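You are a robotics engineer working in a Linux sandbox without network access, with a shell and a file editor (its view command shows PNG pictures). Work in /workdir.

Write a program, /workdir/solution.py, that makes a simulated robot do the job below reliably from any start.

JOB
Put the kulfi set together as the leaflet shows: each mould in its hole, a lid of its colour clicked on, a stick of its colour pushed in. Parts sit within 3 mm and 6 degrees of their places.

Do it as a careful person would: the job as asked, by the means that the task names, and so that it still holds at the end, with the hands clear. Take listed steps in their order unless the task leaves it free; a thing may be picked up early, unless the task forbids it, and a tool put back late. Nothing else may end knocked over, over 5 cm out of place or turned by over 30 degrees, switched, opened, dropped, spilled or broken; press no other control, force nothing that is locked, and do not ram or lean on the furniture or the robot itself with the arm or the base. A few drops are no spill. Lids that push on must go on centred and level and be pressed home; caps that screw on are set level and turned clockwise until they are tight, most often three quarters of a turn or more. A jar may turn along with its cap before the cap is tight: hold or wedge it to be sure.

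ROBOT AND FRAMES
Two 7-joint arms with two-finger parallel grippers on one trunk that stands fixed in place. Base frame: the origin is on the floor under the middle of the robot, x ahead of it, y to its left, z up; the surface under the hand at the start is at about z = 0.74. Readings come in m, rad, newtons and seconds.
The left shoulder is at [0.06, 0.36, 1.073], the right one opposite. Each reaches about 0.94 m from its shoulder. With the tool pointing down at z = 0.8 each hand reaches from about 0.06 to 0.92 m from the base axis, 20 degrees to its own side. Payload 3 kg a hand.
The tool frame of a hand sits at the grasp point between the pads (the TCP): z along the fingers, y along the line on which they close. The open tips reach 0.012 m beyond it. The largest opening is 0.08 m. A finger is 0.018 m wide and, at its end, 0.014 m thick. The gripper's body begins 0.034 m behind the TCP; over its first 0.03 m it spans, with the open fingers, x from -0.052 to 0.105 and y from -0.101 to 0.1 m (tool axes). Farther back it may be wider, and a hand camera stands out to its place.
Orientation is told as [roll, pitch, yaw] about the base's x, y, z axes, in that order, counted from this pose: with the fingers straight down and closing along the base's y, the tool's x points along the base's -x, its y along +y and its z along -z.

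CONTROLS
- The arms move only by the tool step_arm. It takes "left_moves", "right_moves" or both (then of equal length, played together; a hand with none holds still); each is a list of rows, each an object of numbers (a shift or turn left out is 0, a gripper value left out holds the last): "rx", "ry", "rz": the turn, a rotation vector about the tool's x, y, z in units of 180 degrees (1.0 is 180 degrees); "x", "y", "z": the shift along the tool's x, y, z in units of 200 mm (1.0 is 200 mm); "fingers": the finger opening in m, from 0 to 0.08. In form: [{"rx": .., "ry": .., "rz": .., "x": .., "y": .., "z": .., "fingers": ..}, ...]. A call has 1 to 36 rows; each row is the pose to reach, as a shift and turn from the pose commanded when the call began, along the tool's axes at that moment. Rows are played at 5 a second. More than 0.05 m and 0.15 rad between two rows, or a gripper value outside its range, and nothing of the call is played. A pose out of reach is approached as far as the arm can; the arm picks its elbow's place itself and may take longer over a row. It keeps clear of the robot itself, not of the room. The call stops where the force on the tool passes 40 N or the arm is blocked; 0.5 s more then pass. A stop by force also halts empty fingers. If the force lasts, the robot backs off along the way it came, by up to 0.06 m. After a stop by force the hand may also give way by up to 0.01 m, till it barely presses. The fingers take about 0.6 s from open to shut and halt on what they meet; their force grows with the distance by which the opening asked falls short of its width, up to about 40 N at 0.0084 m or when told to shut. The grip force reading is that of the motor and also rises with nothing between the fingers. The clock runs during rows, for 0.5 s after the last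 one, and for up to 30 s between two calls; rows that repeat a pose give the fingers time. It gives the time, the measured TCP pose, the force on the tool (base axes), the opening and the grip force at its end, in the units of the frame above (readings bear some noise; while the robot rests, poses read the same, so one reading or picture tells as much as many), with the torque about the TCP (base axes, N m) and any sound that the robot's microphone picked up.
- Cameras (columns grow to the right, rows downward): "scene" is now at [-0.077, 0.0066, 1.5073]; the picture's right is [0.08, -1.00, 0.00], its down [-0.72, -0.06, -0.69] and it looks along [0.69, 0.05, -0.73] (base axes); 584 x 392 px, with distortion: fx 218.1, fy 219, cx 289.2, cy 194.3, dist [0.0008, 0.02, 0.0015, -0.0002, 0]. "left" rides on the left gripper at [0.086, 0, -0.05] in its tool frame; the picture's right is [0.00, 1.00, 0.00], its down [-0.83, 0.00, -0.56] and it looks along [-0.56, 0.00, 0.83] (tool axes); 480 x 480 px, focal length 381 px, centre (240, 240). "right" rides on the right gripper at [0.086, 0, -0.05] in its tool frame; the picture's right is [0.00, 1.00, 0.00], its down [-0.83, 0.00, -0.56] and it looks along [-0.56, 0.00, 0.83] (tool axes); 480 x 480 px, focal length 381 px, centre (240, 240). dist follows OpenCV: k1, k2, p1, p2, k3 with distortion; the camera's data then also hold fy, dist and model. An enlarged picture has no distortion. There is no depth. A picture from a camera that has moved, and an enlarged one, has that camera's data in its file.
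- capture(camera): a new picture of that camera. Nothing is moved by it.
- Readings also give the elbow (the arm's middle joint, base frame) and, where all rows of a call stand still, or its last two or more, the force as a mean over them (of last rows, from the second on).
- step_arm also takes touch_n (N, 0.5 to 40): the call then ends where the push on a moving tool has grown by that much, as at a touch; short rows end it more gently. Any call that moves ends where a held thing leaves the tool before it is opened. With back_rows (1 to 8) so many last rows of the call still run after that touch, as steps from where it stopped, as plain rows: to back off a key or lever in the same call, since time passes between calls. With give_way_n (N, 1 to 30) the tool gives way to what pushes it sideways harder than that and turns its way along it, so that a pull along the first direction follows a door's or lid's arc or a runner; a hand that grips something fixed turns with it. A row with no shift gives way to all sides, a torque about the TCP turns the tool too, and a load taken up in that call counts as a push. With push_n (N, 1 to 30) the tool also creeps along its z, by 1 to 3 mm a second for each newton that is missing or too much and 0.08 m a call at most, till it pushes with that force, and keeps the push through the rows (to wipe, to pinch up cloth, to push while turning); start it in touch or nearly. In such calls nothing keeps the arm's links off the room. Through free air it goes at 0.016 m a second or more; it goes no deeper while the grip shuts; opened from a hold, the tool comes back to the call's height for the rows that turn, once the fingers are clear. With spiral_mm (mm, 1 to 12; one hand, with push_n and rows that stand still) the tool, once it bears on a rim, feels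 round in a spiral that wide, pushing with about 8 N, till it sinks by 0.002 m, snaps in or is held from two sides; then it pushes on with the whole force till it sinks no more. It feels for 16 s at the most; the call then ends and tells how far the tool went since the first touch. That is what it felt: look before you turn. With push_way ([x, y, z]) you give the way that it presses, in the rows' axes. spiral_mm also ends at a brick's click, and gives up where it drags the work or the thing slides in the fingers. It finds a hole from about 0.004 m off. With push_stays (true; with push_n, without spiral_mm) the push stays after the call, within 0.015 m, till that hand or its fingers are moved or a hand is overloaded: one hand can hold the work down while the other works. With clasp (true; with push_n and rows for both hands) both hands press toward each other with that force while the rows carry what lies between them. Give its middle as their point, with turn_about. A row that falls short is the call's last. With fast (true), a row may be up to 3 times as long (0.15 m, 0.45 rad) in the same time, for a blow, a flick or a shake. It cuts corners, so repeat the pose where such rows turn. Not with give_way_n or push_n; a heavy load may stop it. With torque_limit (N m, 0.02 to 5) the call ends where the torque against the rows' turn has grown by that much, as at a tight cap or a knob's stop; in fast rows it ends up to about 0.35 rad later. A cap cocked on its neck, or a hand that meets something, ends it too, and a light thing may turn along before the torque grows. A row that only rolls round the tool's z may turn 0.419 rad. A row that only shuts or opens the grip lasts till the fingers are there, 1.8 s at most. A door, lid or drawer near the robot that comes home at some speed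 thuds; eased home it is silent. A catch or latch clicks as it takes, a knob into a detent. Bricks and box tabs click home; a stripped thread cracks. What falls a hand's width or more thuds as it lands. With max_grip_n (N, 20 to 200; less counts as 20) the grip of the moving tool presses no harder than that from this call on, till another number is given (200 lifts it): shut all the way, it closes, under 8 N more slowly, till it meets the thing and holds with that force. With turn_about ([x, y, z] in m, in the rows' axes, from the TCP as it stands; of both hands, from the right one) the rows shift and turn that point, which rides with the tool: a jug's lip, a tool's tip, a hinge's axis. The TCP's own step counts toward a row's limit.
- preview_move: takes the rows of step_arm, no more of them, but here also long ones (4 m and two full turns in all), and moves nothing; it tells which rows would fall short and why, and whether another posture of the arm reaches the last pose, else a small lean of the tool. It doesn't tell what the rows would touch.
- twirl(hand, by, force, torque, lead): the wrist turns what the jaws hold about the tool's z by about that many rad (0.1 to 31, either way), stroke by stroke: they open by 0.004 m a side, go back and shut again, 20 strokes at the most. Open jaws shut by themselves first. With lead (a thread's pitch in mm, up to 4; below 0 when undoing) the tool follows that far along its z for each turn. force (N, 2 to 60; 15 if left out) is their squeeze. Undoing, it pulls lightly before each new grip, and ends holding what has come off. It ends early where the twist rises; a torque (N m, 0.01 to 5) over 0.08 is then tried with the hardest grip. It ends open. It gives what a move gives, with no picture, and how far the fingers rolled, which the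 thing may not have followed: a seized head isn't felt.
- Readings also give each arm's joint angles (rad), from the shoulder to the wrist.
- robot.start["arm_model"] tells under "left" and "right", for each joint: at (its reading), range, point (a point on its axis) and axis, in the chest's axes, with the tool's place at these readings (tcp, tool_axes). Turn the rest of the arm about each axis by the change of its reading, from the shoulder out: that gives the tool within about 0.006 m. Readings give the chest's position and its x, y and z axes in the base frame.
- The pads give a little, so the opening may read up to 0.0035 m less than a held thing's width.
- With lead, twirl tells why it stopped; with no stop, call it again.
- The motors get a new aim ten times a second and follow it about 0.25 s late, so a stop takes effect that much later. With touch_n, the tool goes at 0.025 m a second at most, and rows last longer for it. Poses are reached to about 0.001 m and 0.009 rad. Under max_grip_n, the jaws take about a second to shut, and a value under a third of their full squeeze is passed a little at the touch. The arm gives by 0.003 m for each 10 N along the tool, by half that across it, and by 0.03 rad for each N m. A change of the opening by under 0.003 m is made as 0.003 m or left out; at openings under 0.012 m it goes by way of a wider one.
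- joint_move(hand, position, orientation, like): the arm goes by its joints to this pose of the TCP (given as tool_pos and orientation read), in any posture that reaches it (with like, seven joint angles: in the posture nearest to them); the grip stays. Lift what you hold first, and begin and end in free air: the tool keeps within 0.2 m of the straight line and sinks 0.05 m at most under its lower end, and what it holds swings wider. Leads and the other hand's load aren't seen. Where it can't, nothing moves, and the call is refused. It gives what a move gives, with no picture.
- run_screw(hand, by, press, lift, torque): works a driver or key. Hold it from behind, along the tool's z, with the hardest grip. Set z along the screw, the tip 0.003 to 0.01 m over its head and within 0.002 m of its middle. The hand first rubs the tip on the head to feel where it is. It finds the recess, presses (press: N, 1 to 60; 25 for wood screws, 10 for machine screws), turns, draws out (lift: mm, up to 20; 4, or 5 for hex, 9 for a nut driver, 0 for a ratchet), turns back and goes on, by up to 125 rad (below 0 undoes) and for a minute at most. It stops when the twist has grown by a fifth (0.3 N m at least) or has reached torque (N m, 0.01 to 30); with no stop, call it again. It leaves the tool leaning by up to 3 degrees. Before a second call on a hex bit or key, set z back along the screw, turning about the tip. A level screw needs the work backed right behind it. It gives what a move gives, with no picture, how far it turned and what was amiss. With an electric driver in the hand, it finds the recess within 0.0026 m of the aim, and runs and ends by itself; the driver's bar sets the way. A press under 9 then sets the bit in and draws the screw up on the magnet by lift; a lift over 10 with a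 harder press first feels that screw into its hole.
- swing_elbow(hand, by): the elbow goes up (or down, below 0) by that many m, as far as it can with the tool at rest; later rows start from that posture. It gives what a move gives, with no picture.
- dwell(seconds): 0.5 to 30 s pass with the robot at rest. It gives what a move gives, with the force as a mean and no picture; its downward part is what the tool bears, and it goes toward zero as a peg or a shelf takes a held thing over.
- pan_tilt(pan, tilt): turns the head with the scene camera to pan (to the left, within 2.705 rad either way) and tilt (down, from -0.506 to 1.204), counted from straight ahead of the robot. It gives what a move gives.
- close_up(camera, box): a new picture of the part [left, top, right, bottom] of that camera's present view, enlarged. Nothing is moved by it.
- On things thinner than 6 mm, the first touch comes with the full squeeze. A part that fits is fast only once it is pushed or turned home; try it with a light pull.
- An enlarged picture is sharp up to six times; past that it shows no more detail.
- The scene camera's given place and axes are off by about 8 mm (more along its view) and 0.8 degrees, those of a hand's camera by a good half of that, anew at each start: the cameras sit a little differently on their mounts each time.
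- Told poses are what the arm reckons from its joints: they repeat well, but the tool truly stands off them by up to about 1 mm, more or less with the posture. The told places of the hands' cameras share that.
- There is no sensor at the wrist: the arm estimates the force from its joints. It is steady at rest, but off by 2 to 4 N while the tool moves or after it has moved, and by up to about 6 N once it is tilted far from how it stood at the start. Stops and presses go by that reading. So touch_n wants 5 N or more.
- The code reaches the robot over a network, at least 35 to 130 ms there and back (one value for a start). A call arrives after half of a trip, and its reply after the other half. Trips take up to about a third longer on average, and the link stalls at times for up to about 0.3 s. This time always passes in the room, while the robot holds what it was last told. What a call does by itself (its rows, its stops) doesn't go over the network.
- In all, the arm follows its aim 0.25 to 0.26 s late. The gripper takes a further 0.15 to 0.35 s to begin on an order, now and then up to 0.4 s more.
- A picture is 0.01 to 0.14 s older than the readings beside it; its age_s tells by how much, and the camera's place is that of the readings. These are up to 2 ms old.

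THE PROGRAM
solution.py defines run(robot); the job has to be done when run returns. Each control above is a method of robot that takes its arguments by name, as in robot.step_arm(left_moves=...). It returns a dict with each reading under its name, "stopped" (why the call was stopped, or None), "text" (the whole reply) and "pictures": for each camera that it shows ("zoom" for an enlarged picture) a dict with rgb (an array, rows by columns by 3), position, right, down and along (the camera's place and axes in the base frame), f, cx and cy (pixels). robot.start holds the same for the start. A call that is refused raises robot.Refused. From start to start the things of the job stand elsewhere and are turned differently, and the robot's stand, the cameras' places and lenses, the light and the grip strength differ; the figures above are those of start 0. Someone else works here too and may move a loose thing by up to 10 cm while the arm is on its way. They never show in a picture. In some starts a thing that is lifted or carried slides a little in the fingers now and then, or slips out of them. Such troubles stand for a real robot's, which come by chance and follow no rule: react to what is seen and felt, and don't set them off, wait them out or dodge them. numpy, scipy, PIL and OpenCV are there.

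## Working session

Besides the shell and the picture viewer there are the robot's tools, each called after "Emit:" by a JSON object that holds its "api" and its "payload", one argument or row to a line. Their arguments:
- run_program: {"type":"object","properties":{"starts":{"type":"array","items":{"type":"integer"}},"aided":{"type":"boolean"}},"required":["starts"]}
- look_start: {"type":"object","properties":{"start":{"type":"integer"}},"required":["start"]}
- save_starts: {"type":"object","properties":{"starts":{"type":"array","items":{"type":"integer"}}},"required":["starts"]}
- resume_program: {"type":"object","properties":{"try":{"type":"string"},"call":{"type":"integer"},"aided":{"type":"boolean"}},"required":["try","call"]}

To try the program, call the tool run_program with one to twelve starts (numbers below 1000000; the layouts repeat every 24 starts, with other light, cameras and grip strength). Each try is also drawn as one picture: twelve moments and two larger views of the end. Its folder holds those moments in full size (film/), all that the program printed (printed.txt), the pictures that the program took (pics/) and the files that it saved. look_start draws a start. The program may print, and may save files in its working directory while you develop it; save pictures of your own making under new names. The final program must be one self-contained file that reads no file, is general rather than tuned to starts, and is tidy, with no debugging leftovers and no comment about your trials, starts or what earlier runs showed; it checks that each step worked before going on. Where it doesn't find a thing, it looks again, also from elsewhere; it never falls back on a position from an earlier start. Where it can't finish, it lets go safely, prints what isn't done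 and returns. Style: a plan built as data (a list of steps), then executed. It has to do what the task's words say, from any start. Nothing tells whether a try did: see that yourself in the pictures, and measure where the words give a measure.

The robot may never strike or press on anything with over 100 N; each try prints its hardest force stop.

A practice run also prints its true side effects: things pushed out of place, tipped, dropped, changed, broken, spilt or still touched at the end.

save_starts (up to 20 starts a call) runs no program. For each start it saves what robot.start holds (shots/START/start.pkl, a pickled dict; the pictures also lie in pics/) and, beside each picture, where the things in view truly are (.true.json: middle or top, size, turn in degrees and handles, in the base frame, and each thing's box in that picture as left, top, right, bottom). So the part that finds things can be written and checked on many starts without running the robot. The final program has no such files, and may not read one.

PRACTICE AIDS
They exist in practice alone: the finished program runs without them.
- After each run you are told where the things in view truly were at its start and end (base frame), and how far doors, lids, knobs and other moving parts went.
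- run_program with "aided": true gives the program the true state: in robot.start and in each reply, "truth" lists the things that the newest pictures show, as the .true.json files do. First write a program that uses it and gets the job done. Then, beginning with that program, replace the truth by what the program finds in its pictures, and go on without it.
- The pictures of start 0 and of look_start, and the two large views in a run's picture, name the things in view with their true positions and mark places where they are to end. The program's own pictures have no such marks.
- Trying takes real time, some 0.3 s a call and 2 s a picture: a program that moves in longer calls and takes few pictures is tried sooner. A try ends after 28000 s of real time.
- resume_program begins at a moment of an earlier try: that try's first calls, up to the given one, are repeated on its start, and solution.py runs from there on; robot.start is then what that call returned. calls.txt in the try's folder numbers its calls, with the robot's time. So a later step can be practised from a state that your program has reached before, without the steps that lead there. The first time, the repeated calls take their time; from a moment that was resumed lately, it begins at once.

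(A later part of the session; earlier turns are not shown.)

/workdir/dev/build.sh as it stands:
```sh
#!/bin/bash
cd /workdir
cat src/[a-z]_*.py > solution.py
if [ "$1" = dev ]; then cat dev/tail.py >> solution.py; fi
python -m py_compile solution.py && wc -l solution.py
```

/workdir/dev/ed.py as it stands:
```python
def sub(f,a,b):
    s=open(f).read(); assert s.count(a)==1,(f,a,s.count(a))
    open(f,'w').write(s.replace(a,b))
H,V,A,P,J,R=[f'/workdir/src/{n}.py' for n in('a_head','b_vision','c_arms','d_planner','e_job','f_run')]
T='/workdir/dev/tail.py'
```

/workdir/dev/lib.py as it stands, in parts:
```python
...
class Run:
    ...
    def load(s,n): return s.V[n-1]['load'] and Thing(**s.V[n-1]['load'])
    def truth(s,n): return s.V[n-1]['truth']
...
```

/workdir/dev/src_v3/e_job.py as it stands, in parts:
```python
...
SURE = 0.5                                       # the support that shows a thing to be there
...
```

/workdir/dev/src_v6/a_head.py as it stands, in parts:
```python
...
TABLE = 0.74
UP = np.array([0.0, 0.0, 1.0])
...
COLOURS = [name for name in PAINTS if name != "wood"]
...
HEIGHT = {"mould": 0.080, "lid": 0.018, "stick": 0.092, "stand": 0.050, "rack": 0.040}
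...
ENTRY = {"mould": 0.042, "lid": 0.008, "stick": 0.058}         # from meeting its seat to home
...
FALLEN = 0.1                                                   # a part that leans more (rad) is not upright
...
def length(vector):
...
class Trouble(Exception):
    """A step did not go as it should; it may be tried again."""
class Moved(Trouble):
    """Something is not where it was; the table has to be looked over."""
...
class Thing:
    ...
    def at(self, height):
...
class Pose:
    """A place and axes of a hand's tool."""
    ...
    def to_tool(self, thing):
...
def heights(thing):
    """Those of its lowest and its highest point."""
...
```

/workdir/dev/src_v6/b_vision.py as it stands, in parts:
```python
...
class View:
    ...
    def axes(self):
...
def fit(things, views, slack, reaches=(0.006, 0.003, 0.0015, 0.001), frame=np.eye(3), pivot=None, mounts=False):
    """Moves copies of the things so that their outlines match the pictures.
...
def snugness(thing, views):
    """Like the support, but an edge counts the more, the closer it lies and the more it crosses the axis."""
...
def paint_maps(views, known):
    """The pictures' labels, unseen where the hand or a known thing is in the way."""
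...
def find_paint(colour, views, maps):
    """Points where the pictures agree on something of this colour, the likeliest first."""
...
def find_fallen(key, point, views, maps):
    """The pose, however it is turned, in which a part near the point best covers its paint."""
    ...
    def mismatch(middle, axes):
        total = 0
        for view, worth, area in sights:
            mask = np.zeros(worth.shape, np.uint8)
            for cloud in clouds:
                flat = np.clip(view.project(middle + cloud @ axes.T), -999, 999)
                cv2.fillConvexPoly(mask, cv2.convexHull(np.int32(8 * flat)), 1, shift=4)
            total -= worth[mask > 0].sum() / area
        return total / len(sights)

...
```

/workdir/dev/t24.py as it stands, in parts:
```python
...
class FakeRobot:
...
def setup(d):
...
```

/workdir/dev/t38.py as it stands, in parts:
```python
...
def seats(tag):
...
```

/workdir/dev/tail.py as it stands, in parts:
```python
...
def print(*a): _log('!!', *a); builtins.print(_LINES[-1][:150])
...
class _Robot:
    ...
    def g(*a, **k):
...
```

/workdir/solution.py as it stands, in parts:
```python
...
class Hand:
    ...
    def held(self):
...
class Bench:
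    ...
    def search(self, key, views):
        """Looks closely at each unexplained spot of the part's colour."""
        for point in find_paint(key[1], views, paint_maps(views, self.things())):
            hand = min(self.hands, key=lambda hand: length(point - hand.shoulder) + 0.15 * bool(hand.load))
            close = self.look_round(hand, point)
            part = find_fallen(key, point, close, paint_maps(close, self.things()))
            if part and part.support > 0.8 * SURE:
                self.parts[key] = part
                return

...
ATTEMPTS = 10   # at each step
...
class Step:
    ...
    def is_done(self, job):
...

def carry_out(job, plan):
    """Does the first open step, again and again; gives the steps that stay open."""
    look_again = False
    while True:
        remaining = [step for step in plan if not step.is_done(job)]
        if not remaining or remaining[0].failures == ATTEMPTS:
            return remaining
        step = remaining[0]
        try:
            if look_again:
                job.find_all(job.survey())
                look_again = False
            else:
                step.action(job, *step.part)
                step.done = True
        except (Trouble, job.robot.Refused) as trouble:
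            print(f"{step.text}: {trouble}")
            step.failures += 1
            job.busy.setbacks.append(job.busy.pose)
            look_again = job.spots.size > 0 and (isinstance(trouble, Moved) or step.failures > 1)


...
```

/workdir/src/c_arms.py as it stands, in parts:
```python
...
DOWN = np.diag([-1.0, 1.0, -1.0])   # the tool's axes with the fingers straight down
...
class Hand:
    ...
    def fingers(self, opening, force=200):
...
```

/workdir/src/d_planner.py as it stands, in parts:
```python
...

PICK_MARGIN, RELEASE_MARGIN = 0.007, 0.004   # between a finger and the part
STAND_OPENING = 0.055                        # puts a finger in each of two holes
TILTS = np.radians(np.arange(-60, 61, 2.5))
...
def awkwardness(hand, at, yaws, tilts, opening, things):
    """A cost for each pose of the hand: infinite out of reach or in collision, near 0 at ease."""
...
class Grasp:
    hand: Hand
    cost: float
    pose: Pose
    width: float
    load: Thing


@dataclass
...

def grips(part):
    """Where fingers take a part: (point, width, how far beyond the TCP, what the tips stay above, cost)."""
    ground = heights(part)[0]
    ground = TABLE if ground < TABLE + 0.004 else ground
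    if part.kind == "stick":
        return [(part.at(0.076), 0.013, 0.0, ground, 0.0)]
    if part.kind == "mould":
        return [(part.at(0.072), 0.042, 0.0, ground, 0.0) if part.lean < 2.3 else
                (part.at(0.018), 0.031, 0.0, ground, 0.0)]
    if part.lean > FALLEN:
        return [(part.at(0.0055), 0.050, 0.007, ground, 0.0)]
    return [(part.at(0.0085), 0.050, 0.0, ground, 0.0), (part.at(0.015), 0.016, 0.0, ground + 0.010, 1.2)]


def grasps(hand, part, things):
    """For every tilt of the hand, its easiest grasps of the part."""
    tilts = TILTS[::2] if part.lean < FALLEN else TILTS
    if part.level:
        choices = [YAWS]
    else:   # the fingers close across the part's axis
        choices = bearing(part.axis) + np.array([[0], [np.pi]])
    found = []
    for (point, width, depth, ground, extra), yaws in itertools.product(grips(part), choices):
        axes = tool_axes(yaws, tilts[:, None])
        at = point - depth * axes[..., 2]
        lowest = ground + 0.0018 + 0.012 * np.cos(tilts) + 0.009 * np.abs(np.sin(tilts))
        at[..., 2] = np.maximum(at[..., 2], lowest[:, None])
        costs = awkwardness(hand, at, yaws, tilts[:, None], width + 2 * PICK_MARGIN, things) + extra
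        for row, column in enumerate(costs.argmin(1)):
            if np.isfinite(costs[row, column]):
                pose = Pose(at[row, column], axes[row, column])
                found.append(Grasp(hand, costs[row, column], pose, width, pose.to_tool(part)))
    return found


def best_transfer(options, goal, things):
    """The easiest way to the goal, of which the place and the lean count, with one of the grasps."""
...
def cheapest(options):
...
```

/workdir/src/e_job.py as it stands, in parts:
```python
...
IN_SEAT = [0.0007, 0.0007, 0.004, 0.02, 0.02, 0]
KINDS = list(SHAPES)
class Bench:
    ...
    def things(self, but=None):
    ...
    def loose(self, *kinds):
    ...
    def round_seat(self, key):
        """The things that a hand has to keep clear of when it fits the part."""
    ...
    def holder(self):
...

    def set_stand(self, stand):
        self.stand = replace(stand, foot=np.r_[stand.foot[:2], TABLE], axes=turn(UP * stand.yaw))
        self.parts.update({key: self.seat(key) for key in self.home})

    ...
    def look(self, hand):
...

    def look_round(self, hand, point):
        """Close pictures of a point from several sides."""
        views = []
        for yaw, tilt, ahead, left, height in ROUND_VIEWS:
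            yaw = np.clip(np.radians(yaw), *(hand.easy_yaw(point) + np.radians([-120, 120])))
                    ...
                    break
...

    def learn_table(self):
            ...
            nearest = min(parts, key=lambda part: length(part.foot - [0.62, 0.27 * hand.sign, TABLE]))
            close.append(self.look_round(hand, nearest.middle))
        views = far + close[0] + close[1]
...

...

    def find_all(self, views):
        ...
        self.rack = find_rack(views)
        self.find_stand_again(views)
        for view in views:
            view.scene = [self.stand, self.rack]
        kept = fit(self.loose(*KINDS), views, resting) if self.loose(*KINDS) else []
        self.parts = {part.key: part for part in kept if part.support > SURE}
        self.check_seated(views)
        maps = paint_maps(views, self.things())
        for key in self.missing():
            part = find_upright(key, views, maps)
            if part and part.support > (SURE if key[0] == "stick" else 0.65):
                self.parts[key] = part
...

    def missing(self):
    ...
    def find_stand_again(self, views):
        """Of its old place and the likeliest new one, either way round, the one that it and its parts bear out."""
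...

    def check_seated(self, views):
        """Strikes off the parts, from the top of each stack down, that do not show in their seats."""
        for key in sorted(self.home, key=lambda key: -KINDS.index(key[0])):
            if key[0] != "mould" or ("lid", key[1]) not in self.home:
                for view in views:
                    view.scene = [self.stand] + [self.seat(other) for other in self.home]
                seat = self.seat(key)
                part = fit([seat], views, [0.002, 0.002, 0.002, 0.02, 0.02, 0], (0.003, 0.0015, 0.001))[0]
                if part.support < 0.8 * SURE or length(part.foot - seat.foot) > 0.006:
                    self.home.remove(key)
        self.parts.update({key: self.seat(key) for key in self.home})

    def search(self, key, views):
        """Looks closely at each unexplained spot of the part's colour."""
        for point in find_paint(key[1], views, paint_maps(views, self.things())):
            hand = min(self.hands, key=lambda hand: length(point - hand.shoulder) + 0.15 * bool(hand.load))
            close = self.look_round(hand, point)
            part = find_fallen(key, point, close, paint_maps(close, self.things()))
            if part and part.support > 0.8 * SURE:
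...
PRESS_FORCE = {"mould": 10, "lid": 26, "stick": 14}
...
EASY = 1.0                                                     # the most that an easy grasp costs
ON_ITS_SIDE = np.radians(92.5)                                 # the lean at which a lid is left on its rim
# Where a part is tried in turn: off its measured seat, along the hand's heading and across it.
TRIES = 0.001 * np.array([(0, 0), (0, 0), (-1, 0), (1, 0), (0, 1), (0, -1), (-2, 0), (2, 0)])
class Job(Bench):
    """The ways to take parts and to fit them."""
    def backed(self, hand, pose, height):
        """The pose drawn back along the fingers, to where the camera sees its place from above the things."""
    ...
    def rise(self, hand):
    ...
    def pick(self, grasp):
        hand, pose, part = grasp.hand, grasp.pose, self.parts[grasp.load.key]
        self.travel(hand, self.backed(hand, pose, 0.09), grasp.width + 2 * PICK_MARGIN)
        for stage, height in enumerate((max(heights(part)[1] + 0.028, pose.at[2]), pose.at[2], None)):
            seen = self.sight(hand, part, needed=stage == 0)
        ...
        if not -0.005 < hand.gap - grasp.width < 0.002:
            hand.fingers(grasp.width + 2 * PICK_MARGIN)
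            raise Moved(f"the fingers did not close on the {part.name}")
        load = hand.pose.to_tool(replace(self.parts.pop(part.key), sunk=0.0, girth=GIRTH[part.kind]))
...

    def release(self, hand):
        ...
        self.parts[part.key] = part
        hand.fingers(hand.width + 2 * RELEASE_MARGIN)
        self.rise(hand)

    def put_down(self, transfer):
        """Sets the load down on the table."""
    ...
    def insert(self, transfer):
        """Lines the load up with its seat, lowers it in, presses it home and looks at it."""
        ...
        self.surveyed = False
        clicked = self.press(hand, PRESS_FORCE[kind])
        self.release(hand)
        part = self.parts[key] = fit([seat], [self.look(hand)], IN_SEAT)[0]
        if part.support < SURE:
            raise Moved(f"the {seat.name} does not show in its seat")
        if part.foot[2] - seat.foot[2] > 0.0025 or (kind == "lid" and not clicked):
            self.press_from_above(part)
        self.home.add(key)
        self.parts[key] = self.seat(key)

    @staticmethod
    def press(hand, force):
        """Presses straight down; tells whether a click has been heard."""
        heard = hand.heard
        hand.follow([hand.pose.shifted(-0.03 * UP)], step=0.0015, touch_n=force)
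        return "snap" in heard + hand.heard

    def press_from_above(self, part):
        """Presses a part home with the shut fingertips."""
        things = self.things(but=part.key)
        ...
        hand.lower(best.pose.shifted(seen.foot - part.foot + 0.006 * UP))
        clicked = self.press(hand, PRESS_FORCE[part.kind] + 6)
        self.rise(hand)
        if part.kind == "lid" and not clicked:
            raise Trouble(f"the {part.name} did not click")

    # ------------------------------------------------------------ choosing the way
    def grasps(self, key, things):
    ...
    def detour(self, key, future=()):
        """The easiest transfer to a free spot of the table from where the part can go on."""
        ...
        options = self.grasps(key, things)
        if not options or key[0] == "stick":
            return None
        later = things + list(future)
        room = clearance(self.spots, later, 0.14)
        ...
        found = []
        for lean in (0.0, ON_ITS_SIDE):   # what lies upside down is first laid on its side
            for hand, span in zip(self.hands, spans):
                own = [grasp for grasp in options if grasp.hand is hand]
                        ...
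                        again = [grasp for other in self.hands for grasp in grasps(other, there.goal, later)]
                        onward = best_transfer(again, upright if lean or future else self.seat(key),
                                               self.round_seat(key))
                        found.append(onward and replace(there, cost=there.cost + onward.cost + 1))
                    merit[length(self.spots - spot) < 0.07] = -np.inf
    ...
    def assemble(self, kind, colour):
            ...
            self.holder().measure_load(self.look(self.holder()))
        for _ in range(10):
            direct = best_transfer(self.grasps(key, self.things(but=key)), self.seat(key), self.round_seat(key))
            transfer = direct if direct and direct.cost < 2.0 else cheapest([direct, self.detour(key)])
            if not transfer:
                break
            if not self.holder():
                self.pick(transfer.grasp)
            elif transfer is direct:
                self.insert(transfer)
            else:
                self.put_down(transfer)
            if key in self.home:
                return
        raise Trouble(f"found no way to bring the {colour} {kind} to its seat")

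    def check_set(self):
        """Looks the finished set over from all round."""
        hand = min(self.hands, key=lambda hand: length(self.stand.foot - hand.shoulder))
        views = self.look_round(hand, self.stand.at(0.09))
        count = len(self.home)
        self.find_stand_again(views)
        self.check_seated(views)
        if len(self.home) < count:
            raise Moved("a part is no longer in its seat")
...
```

View /workdir/dev/v.png

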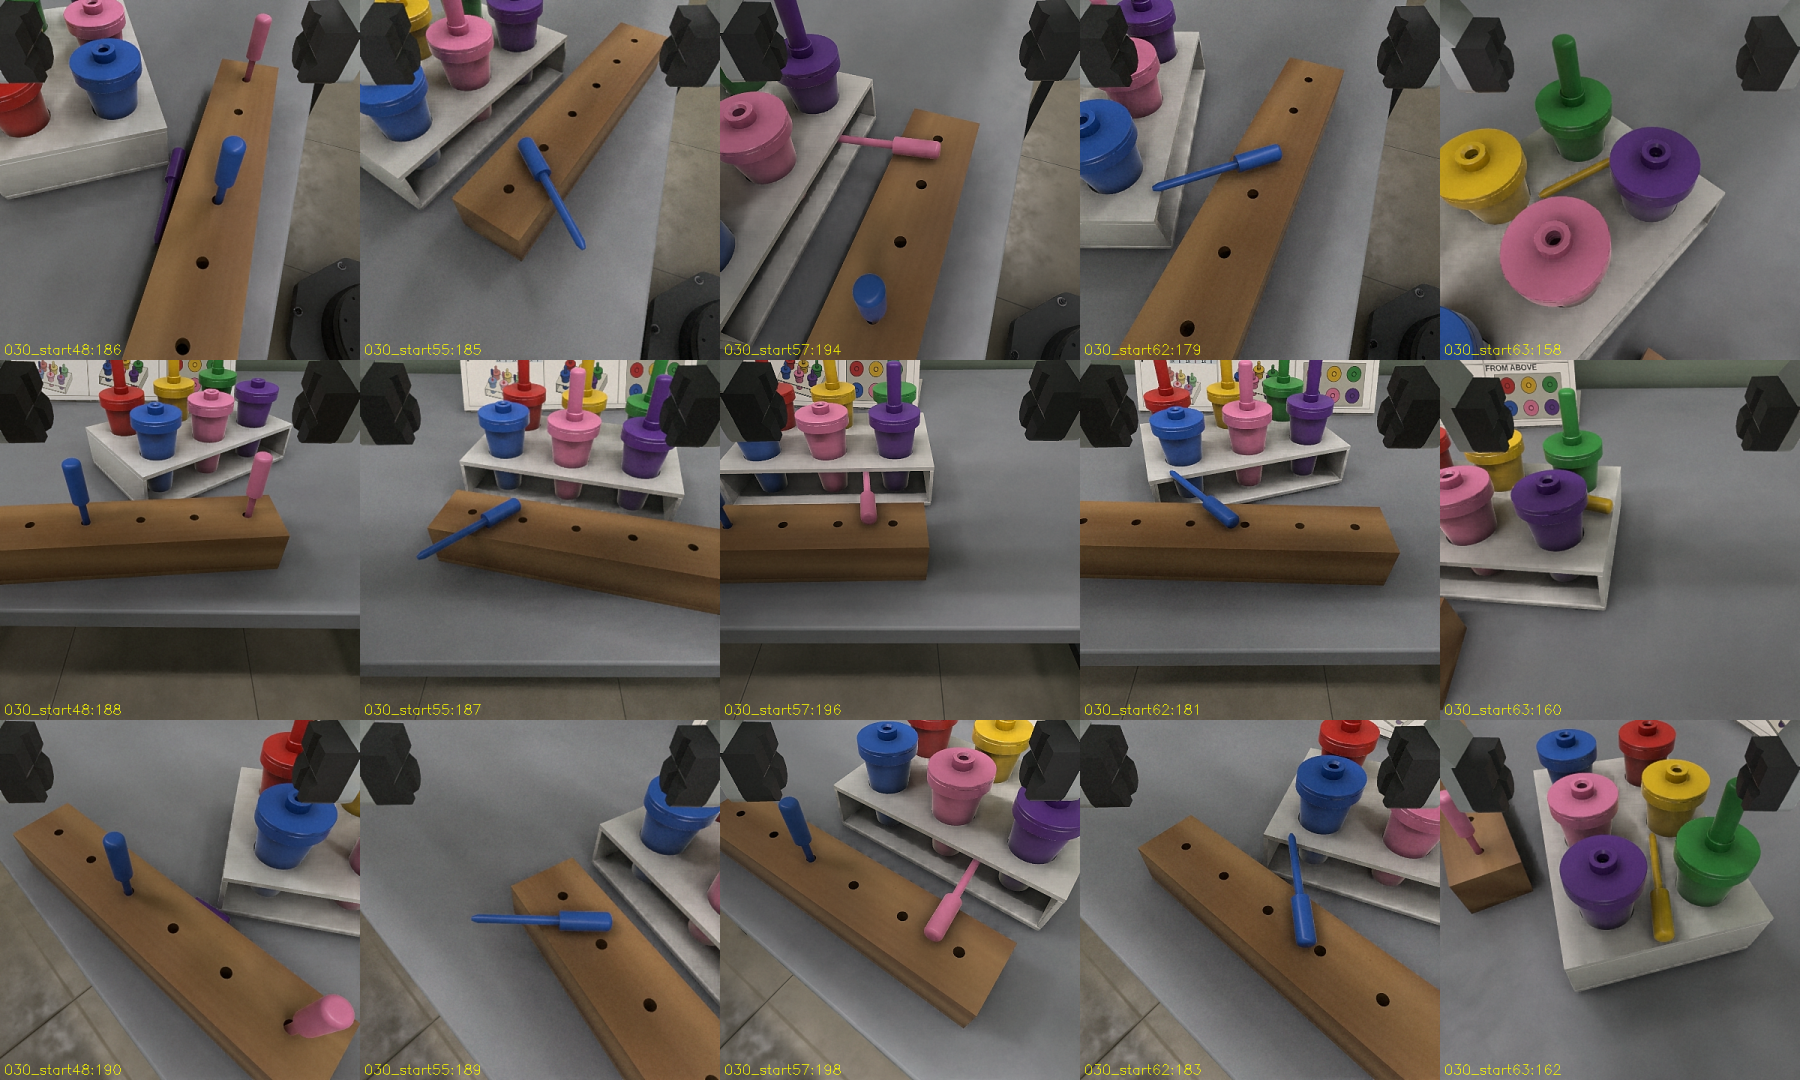

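```bash
cd /workdir; cat > dev/t47.py <<'E'
exec(open('/workdir/dev/t24.py').read().split('seen={}')[0])
def seated(j,key,views):
    for view in views: view.scene=[j.stand]+[j.seat(o) for o in j.home|{key}]
    seat=j.seat(key); part=fit([seat],views,[0.002,0.002,0.002,0.02,0.02,0],(0.003,0.0015,0.001))[0]
    return part.support,length(part.foot-seat.foot)*1e3
def state(r,n):
    j=Job(FakeRobot()); T=list(r.things(n).values()); j.stand,j.rack,j.leaflet=T[:3]; j.parts={t.key:t for t in T[3:]}; j.colours=['red','yellow','green','blue','pink','purple']
    j.home={k for k,t in j.parts.items() if length(t.foot-j.seat(k).foot)<0.003}; return j
def show(name,j,views):
    j.find_stand_again(views)
    print(name,'stand %.2f'%j.stand.support,' | '.join(kind+' '+' '.join(('%.2f'%seated(j,(kind,c),views)[0])+('' if (kind,c) in j.home else '*') for c in j.colours) for kind in KINDS[1:]),flush=True)
if __name__=='__main__':
  for d in sorted(glob.glob('/workdir/runs/029*')+glob.glob('/workdir/runs/026*')):
    r=Run(os.path.basename(d)); N=len(r.V); j=state(r,N)
    if len(j.home)==18: show(os.path.basename(d),j,[r.view(n) for n in range(N-5,N+1)])
  for run,a in(('030_start55',173),('030_start57',182),('030_start62',167),('030_start63',146),('030_start48',174)):
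    r=Run(run); j=state(r,a); show(run+' far',j,[r.view(n) for n in range(a,a+12)]); show(run+' near',j,[r.view(n) for n in range(a+12,a+18)])
E
python dev/t47.py
```

```text
026_start24 stand 0.95 lid 0.98 0.98 0.97 0.93 0.96 0.93 | stick 0.87 0.95 0.95 0.93 0.92 0.93
026_start25 stand 0.88 lid 0.97 0.97 0.91 0.96 0.98 0.97 | stick 0.94 0.95 0.93 0.92 0.94 0.90
026_start27 stand 0.92 lid 0.96 0.97 0.97 0.96 0.96 0.91 | stick 0.91 0.95 0.94 0.93 0.92 0.93
026_start28 stand 0.92 lid 0.98 0.97 0.92 0.97 0.98 0.96 | stick 0.94 0.96 0.93 0.88 0.95 0.91
026_start35 stand 0.79 lid 0.96 0.98 0.92 0.97 0.98 0.97 | stick 0.92 0.96 0.94 0.92 0.95 0.93
026_start40 stand 0.86 lid 0.97 0.97 0.95 0.96 0.97 0.95 | stick 0.94 0.96 0.94 0.90 0.88 0.94
026_start45 stand 0.93 lid 0.97 0.97 0.92 0.96 0.98 0.96 | stick 0.87 0.96 0.94 0.92 0.95 0.90
029_start30 stand 0.95 lid 0.98 0.97 0.95 0.98 0.97 0.95 | stick 0.92 0.96 0.94 0.92 0.89 0.87
029_start34 stand 0.94 lid 0.98 0.97 0.97 0.94 0.94 0.96 | stick 0.92 0.95 0.93 0.90 0.94 0.94
029_start37 stand 0.85 lid 0.97 0.98 0.92 0.97 0.96 0.94 | stick 0.93 0.95 0.94 0.89 0.92 0.92
029_start41 stand 0.81 lid 0.95 0.97 0.92 0.96 0.98 0.97 | stick 0.90 0.92 0.94 0.89 0.94 0.95
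029_start42 stand 0.87 lid 0.98 0.97 0.94 0.96 0.96 0.95 | stick 0.92 0.95 0.93 0.91 0.88 0.93
029_start59 stand 0.79 lid 0.96 0.98 0.95 0.97 0.98 0.96 | stick 0.91 0.96 0.94 0.93 0.93 0.92
029_start60 stand 0.95 lid 0.97 0.98 0.92 0.97 0.97 0.97 | stick 0.85 0.96 0.93 0.92 0.93 0.91
029_start64 stand 0.87 lid 0.98 0.98 0.94 0.95 0.97 0.94 | stick 0.95 0.96 0.93 0.91 0.85 0.94
030_start55 far stand 0.91 lid 0.95 0.94 0.96 0.96 0.96 0.96 | stick 0.75 0.73 0.64 0.00* 0.57 0.58
030_start55 near stand 0.92 lid 0.86 0.87 0.79 0.97 0.96 0.83 | stick 0.69 0.57 0.63 0.03* 0.91 0.73
030_start57 far stand 0.82 lid 0.95 0.96 0.97 0.93 0.96 0.93 | stick 0.68 0.65 0.68 0.00* 0.00* 0.52
030_start57 near stand 0.87 lid 0.68 0.90 0.89 0.92 0.96 0.96 | stick 0.00 0.68 0.00 0.00* 0.00* 0.91
030_start62 far stand 0.90 lid 0.92 0.91 0.91 0.93 0.95 0.94 | stick 0.54 0.56 0.63 0.20* 0.59 0.52
030_start62 near stand 0.89 lid 0.92 0.78 0.61 0.97 0.95 0.90 | stick 0.73 0.68 0.52 0.00* 0.83 0.80
030_start63 far stand 0.75 lid 0.94 0.93 0.88 0.96 0.97 0.93 | stick 0.05* 0.10* 0.49 0.00* 0.00* 0.07*
030_start63 near stand 0.89 lid 0.84 0.95 0.94 0.78 0.92 0.97 | stick 0.00* 0.09* 0.95 0.00* 0.02* 0.10*
030_start48 far stand 0.96 lid 0.96 0.96 0.96 0.92 0.96 0.97 | stick 0.78 0.66 0.71 0.00* 0.00* 0.12*
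030_start48 near stand 0.93 lid 0.96 0.86 0.66 0.95 0.91 0.79 | stick 0.76 0.63 0.19 0.02* 0.00* 0.03*
```

```bash
cd /workdir; python - <<'E'
exec(open('/workdir/dev/ed.py').read())
sub(J,'''        self.find_stand_again(views)
        for view in views:
            view.scene = [self.stand, self.rack]
        kept = fit(self.loose(*KINDS), views, resting) if self.loose(*KINDS) else []
        self.parts = {part.key: part for part in kept if part.support > SURE}
        self.check_seated(views)
        maps''','''        self.find_stand_again(views)
        for view in views:
            view.scene = [self.stand, self.rack]
        for part in fit(self.loose(*KINDS), views, resting) if self.loose(*KINDS) else []:
            self.parts[part.key] = part
            if part.support < SURE:
                del self.parts[part.key]
        if self.home:
            self.inspect_stand()
        maps''')
sub(J,'''    def check_seated(self, views):
        """Strikes off the parts, from the top of each stack down, that do not show in their seats."""
        for key in sorted(self.home, key=lambda key: -KINDS.index(key[0])):
            if key[0] != "mould" or ("lid", key[1]) not in self.home:
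                for view in views:
                    view.scene = [self.stand] + [self.seat(other) for other in self.home]
                seat = self.seat(key)
                part = fit([seat], views, [0.002, 0.002, 0.002, 0.02, 0.02, 0], (0.003, 0.0015, 0.001))[0]
                if part.support < 0.8 * SURE or length(part.foot - seat.foot) > 0.006:
                    self.home.remove(key)
        self.parts.update({key: self.seat(key) for key in self.home})

    def search(self, key, views):
        """Looks closely at each unexplained spot of the part's colour."""
        for point in find_paint(key[1], views, paint_maps(views, self.things())):
            hand = min(self.hands, key=lambda hand: length(point - hand.shoulder) + 0.15 * bool(hand.load))
            close = self.look_round(hand, point)
''','''    def inspect_stand(self):
        """Looks at each stack from its top down: which parts are home, and which stand loosely in their seats."""
        views = self.look_round(self.stand.at(0.09))
        self.find_stand_again(views)
        for key in itertools.product(KINDS[::-1], COLOURS):
            hidden = key[0] == "mould" and ("lid", key[1]) in self.home
            if hidden or key not in self.home.union(self.missing()):
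                continue
            for view in views:
                view.scene = [self.stand] + [self.seat(other) for other in self.home]
            seat = self.seat(key)
            guesses = [replace(seat, foot=seat.foot + UP * rise) for rise in (0.0, 0.005, 0.010)]
            part = max(fit(guesses, views, IN_SEAT, (0.003, 0.0015, 0.001)), key=lambda guess: snugness(guess, views))
            if part.support < SURE or part.foot[2] - seat.foot[2] > 0.004:
                self.home.discard(key)
                self.parts.pop(key, None)
            if part.support > 0.7 and key not in self.home:
                self.parts[key] = part

    def search(self, key, views):
        """Looks closely at each unexplained spot of the part's colour."""
        for point in find_paint(key[1], views, paint_maps(views, self.things())):
            close = self.look_round(point)
''')
sub(J,'''    def look_round(self, hand, point):
        """Close pictures of a point from several sides."""
''','''    def look_round(self, point, hand=None):
        """Close pictures of a point from several sides."""
        hand = hand or min(self.hands, key=lambda hand: length(point - hand.shoulder) + 0.15 * bool(hand.load))
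''')
sub(J,'self.look_round(hand, nearest.middle)','self.look_round(nearest.middle, hand)')
sub(J,'''        hand = min(self.hands, key=lambda hand: length(self.stand.foot - hand.shoulder))
        views = self.look_round(hand, self.stand.at(0.09))
        count = len(self.home)
        self.find_stand_again(views)
        self.check_seated(views)
''','''        count = len(self.home)
        self.inspect_stand()
''')
sub(J,'''        clicked = self.press(hand, PRESS_FORCE[kind])
        self.release(hand)
        part = self.parts[key] = fit([seat], [self.look(hand)], IN_SEAT)[0]
        if part.support < SURE:
            raise Moved(f"the {seat.name} does not show in its seat")
        if part.foot[2] - seat.foot[2] > 0.0025 or (kind == "lid" and not clicked):
            self.press_from_above(part)
        self.home.add(key)
        self.parts[key] = self.seat(key)

''','''        clicked = self.press(hand, PRESS_FORCE[kind])
        self.release(hand)
        self.check_home(hand, seat, clicked or kind != "lid")

    def check_home(self, hand, seat, firm):
        """Looks at a part that has been pressed, and counts it as home if it is down."""
        part = self.parts[seat.key] = fit([seat], [self.look(hand)], IN_SEAT)[0]
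        if part.support < SURE:
            raise Moved(f"the {seat.name} does not show in its seat")
        if firm and part.foot[2] - seat.foot[2] < 0.0025:
            self.home.add(seat.key)
            self.parts[seat.key] = self.seat(seat.key)

    def stands_in_seat(self, key):
        part, seat = self.parts.get(key), self.seat(key)
        off = part and part.foot - seat.foot
        return part and part.lean < FALLEN and length(off[:2]) < 0.005 and off[2] < ENTRY[key[0]] / 2

''')
sub(J,'''        clicked = self.press(hand, PRESS_FORCE[part.kind] + 6)
        self.rise(hand)
        if part.kind == "lid" and not clicked:
            raise Trouble(f"the {part.name} did not click")
''','''        self.press(hand, PRESS_FORCE[part.kind] + 6)
        self.rise(hand)
        hand.fingers(0.08)
        self.check_home(hand, replace(seen, foot=np.r_[seen.foot[:2], self.seat(part.key).foot[2]]), True)
''')
sub(J,'''        for _ in range(10):
            direct = best_transfer(self.grasps(key, self.things(but=key)), self.seat(key), self.round_seat(key))
            transfer = direct if direct and direct.cost < 2.0 else cheapest([direct, self.detour(key)])
            if not transfer:
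                break
            if not self.holder():
                self.pick(transfer.grasp)
            elif transfer is direct:
                self.insert(transfer)
            else:
                self.put_down(transfer)
            if key in self.home:
                return
''','''        for _ in range(10):
            if self.stands_in_seat(key):
                self.press_from_above(self.parts[key])
            if key in self.home:
                return
            direct = best_transfer(self.grasps(key, self.things(but=key)), self.seat(key), self.round_seat(key))
            transfer = direct if direct and direct.cost < 2.0 else cheapest([direct, self.detour(key)])
            if not transfer:
                break
            if not self.holder():
                self.pick(transfer.grasp)
            elif transfer is direct:
                self.insert(transfer)
            else:
                self.put_down(transfer)
            if key in self.home:
                return
''')
E
sed -n '/def assemble/,/def check_set/p' src/e_job.py; grep -h "PRESS ABOVE" runs/*/log.txt | tail; grep -h "seated sup" runs/02[69]*/log.txt runs/030*/log.txt | awk '{gsub(/[\[\]]/," "); print $(NF-2)}' | sort -n | awk '{a[NR]=$1} END{print a[1],a[int(NR*.05)],a[int(NR/2)],a[int(NR*.95)],a[NR-2],a[NR-1],a[NR]}'
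```

```text
    def assemble(self, kind, colour):
        key = kind, colour
        self.free_hands(but=key)
        if self.holder():
            self.holder().measure_load(self.look(self.holder()))
        for _ in range(10):
            if self.stands_in_seat(key):
                self.press_from_above(self.parts[key])
            if key in self.home:
                return
            direct = best_transfer(self.grasps(key, self.things(but=key)), self.seat(key), self.round_seat(key))
            transfer = direct if direct and direct.cost < 2.0 else cheapest([direct, self.detour(key)])
            if not transfer:
                break
            if not self.holder():
                self.pick(transfer.grasp)
            elif transfer is direct:
                self.insert(transfer)
            else:
                self.put_down(transfer)
            if key in self.home:
                return
        raise Trouble(f"found no way to bring the {colour} {kind} to its seat")

    def check_set(self):
[365s p86] !!  PRESS ABOVE green lid [744.4  -4.2 822.1]
-1.4 -0.8 0.3 1.2 2. 2.1 2.1
```

```bash
cd /workdir; python - <<'E'
exec(open('/workdir/dev/ed.py').read())
sub(J,'''        self.check_home(hand, seat, clicked or kind != "lid")

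    def check_home(self, hand, seat, firm):
        """Looks at a part that has been pressed, and counts it as home if it is down."""
        part = self.parts[seat.key] = fit([seat], [self.look(hand)], IN_SEAT)[0]
        if part.support < SURE:
            raise Moved(f"the {seat.name} does not show in its seat")
        if firm and part.foot[2] - seat.foot[2] < 0.0025:
            self.home.add(seat.key)
            self.parts[seat.key] = self.seat(seat.key)

    def stands_in_seat(self, key):
        part, seat = self.parts.get(key), self.seat(key)
        off = part and part.foot - seat.foot
        return part and part.lean < FALLEN and length(off[:2]) < 0.005 and off[2] < ENTRY[key[0]] / 2

''','''        if self.height_over_seat(hand, seat) < 0.0025 and (clicked or kind != "lid"):
            self.count_home(key)

    def height_over_seat(self, hand, part):
        """Looks at a part that has been pressed."""
        part = self.parts[part.key] = fit([part], [self.look(hand)], IN_SEAT)[0]
        if part.support < SURE:
            raise Moved(f"the {part.name} does not show in its seat")
        return part.foot[2] - self.seat(part.key).foot[2]

''')
sub(J,'''        self.check_home(hand, replace(seen, foot=np.r_[seen.foot[:2], self.seat(part.key).foot[2]]), True)
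''','''        if self.height_over_seat(hand, replace(seen, foot=np.r_[seen.foot[:2], self.seat(part.key).foot[2]])) < 0.004:
            self.count_home(part.key)
''')
sub(J,'''    def set_stand(self, stand):''','''    def stands_in_seat(self, key):
        """Whether the part has entered its seat, so that it only wants pressing."""
        if key not in self.parts or key in self.home or self.parts[key].lean > FALLEN:
            return False
        off = self.parts[key].foot - self.seat(key).foot
        return length(off[:2]) < 0.005 and off[2] < ENTRY[key[0]] / 2

    def count_home(self, key):
        self.home.add(key)
        self.parts[key] = self.seat(key)

    def set_stand(self, stand):''')
sub(J,'''                self.put_down(transfer)
            if key in self.home:
                return
        raise''','''                self.put_down(transfer)
        raise''')
sub(J,'for _ in range(10):\n            if self.stands','for _ in range(12):\n            if self.stands')

# grips
sub(P,'''PICK_MARGIN, RELEASE_MARGIN = 0.007, 0.004   # between a finger and the part
''','''WIDE, NARROW = 0.007, 0.004                  # margins between an open finger and the part
''')
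sub(P,'''    width: float
    load: Thing
''','''    width: float
    load: Thing
    margin: float = WIDE
''')
sub(P,'''def grips(part):
    """Where fingers take a part: (point, width, how far beyond the TCP, what the tips stay above, cost)."""
    ground = heights(part)[0]
    ground = TABLE if ground < TABLE + 0.004 else ground
    if part.kind == "stick":
        return [(part.at(0.076), 0.013, 0.0, ground, 0.0)]
''','''def grips(part):
    """Where fingers take a part: (point, width, how far beyond the TCP, what the tips stay above, cost)."""
    ground = heights(part)[0]
    tops = TABLE + np.array([0, HEIGHT["rack"] + 0.001, HEIGHT["stand"] + 0.001])
    ground = next((top for top in tops if abs(top - ground) < 0.005), ground)
    if part.kind == "stick":
        places = [(0.076, 0.0)] if part.level else [(0.076, 0.0), (0.084, 0.5), (0.067, 0.5)]
        return [(part.at(height), 0.013, 0.0, ground, cost) for height, cost in places]
''')
sub(P,'''    for (point, width, depth, ground, extra), yaws in itertools.product(grips(part), choices):
''','''    for (point, width, depth, ground, extra), yaws in itertools.product(grips(part), choices):
''')
sub(P,'''        costs = awkwardness(hand, at, yaws, tilts[:, None], width + 2 * PICK_MARGIN, things) + extra
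        for row, column in enumerate(costs.argmin(1)):
            if np.isfinite(costs[row, column]):
                pose = Pose(at[row, column], axes[row, column])
                found.append(Grasp(hand, costs[row, column], pose, width, pose.to_tool(part)))
''','''        for margin, risk in ((WIDE, 0.0), (NARROW, 1.5)):
            costs = awkwardness(hand, at, yaws, tilts[:, None], width + 2 * margin, things) + extra + risk
            for row, column in enumerate(costs.argmin(1)):
                if np.isfinite(costs[row, column]):
                    pose = Pose(at[row, column], axes[row, column])
                    found.append(Grasp(hand, costs[row, column], pose, width, pose.to_tool(part), margin))
            if costs.min() < 1.5:
                break
''')
sub(P,'2 * RELEASE_MARGIN','2 * NARROW')
sub(J,'self.backed(hand, pose, 0.09), grasp.width + 2 * PICK_MARGIN)','self.backed(hand, pose, 0.09), opening)')
sub(J,'''            hand.fingers(grasp.width + 2 * PICK_MARGIN)
''','''            hand.fingers(opening)
''')
sub(J,'''        hand, pose, part = grasp.hand, grasp.pose, self.parts[grasp.load.key]
''','''        hand, pose, part = grasp.hand, grasp.pose, self.parts[grasp.load.key]
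        opening = grasp.width + 2 * grasp.margin
''')
sub(J,'2 * RELEASE_MARGIN','2 * NARROW')
# detours for sticks
sub(J,'''        if not options or key[0] == "stick":
            return None
''','''        if not options:
            return None
''')
sub(J,'''        for lean in (0.0, ON_ITS_SIDE):   # what lies upside down is first laid on its side
''','''        for lean in RESTS[key[0]]:
''')
sub(J,'''                        onward = best_transfer(again, upright if lean or future else self.seat(key),
                                               self.round_seat(key))
''','''                        onward = best_transfer(again, upright if lean > np.pi / 2 or future else self.seat(key),
                                               self.round_seat(key))
''')
sub(J,'''ON_ITS_SIDE = np.radians(92.5)                                 # the lean at which a lid is left on its rim
''','''# The leans at which a part may be left on the table; what lies upside down is first laid on its side.
RESTS = {"mould": np.radians([0, 92.5]), "lid": np.radians([0, 92.5]), "stick": [np.pi / 2]}
''')
sub(V,'''        total = 0
        for view, worth, area in sights:
''','''        total = 100 * len(sights) * max(0, TABLE - 0.003 - min((middle + cloud @ axes.T)[:, 2].min() for cloud in clouds))
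        for view, worth, area in sights:
''')
E
dev/build.sh dev; cat > dev/t48.py <<'E'
# what the planner does with a fallen part, from the state of a run at picture n
exec(open('/workdir/dev/t47.py').read().split("if __name__")[0])
def ang(axes):
    y,p,r=Rotation.from_matrix(axes@DOWN).as_euler('ZYX',degrees=True); return f"yaw {y:.0f} tilt {-p:.0f}"
def tell(t): return t and f'{t.grasp.hand.side} cost {t.cost:.1f} (grasp {t.grasp.cost:.1f} m{t.grasp.margin} {ang(t.grasp.pose.axes)} z {t.grasp.pose.at[2]:.4f}) -> {t.goal.foot.round(3)} lean {np.degrees(t.goal.lean):.0f} {ang(t.axes)}'
def options(j,key):
    G=j.grasps(key,j.things(but=key)); t0=time.time()
    print('  grasps',len(G),min([g.cost for g in G],default=None)); print('  direct',tell(best_transfer(G,j.seat(key),j.round_seat(key)))); print('  detour',tell(j.detour(key)),'%.1fs'%(time.time()-t0))
def full(run,n):
    r=Run(run); j=state(r,n); j.spots=setup(r.dir).spots; return r,j
if __name__=='__main__':
  for run,n,key in(('030_start55',191,('stick','blue')),('030_start57',200,('stick','pink')),('030_start62',185,('stick','blue')),('030_start63',164,('stick','yellow'))):
    r,j=full(run,n); print(run,j.parts[key].middle*1e3); options(j,key)
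  r,j=full('030_start48',186); key=('stick','purple'); close=[r.view(n) for n in range(186,192)]; far=[r.view(n) for n in range(174,186)]
  for v in close+far: v.scene=[]
  for p in find_paint('purple',far,paint_maps(far,j.things())):
    q=find_fallen(key,p,close,paint_maps(close,j.things())); print(p*1e3,q and (q.middle*1e3,q.axis,q.support))
    for v in close: v.scene=j.things()
    q=find_fallen(key,p,close,paint_maps(close,j.things())); print(p*1e3,q and (q.middle*1e3,q.axis,q.support))
  print(j.rack.foot*1e3,np.degrees(j.rack.yaw),r.truth(190)['purple stick'])
E
python dev/t48.py
```

```text
1923 solution.py
030_start55 [525.37 101.48 786.5 ]
  grasps 356 1.2850742214349546
  direct None
  detour left cost 4.8 (grasp 1.3 m0.007 yaw -46 tilt -0 z 0.7948) -> [0.5  0.38 0.75] lean 90 yaw -50 tilt 0 3.8s
030_start57 [547.58   4.37 785.53]
  grasps 526 1.31513475428774
  direct right cost 3.6 (grasp 2.5 m0.007 yaw 7 tilt 42 z 0.7977) -> [0.61 0.05 0.78] lean 0 yaw 130 tilt -43
  detour left cost 4.9 (grasp 1.3 m0.007 yaw 7 tilt -3 z 0.7952) -> [ 0.52 -0.25  0.75] lean 90 yaw -90 tilt 2 5.1s
030_start62 [552.03  61.48 789.87]
  grasps 478 1.290584638317689
  direct right cost 4.1 (grasp 2.8 m0.007 yaw 44 tilt 48 z 0.7975) -> [0.62 0.09 0.78] lean 0 yaw 120 tilt -47
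  detour left cost 4.8 (grasp 1.3 m0.007 yaw -136 tilt -2 z 0.7952) -> [0.57 0.35 0.75] lean 90 yaw -50 tilt 2 4.6s
030_start63 [685.55 -56.54 797.03]
  grasps 0 None
  direct None
  detour None 0.2s
[542. 108. 746.] (array([567.72,  86.73, 744.64]), array([-0.65,  0.76,  0.  ]), np.float64(0.06109324758842444))
[542. 108. 746.] (array([527.68,  93.95, 748.5 ]), array([ 0.92,  0.4 , -0.02]), np.float64(0.288))
[536. 138. 746.] (array([537.06, 139.85, 746.13]), array([ 0.17, -0.99,  0.  ]), np.float64(0.9276485788113695))
[536. 138. 746.] (array([537.06, 139.85, 746.13]), array([ 0.17, -0.99,  0.  ]), np.float64(0.9276485788113695))
[532. 168. 746.] (array([537.07, 139.86, 746.05]), array([ 0.17, -0.99,  0.01]), np.float64(0.9352331606217616))
[532. 168. 746.] (array([537.07, 139.86, 746.05]), array([ 0.17, -0.99,  0.01]), np.float64(0.9352331606217616))
[496. 132. 740.] 94.0 {'name': 'purple stick', 'centre': [0.536, 0.14, 0.747], 'size': [0.013, 0.013, 0.092], 'yaw': 10.0, 'tilt': 90, 'foot_top_z': [0.737, 0.756]}
```

```bash
cd /workdir; python - <<'E'
exec(open('/workdir/dev/ed.py').read())
sub(J,'if part and part.support > 0.8 * SURE:\n                self.parts[key] = part\n                return','if part and part.support > 0.6:\n                self.parts[key] = part\n                return')
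sub(R,'''def carry_out(job, plan):
    """Does the first open step, again and again; gives the steps that stay open."""
    look_again = False
    while True:
        remaining = [step for step in plan if not step.is_done(job)]
        if not remaining or remaining[0].failures == ATTEMPTS:
            return remaining
        step = remaining[0]
        try:
''','''def next_step(job, remaining):
    """The first open step.  A part that gives trouble waits for the others of its kind, unless it is held."""
    first, hand = remaining[0], job.holder()
    alike = [step for step in remaining if step is first or (first.part and step.part[:1] == first.part[:1])]
    return min((step for step in alike if step.failures < ATTEMPTS), default=None,
               key=lambda step: -1 if hand and hand.load.key == step.part else step.failures // 3)


def carry_out(job, plan):
    """Does the steps, and does again what has come undone; gives those that stay open."""
    look_again = False
    while True:
        remaining = [step for step in plan if not step.is_done(job)]
        step = remaining and next_step(job, remaining)
        if not step:
            return remaining
        try:
''')
E
sed -i "s/KINDS_DROPPED = .*/KINDS_DROPPED = ['lid', 'lid', 'lid']/" dev/chaos.py; dev/build.sh dev; cat dev/chaos.py >> solution.py
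```

```text
1931 solution.py
```

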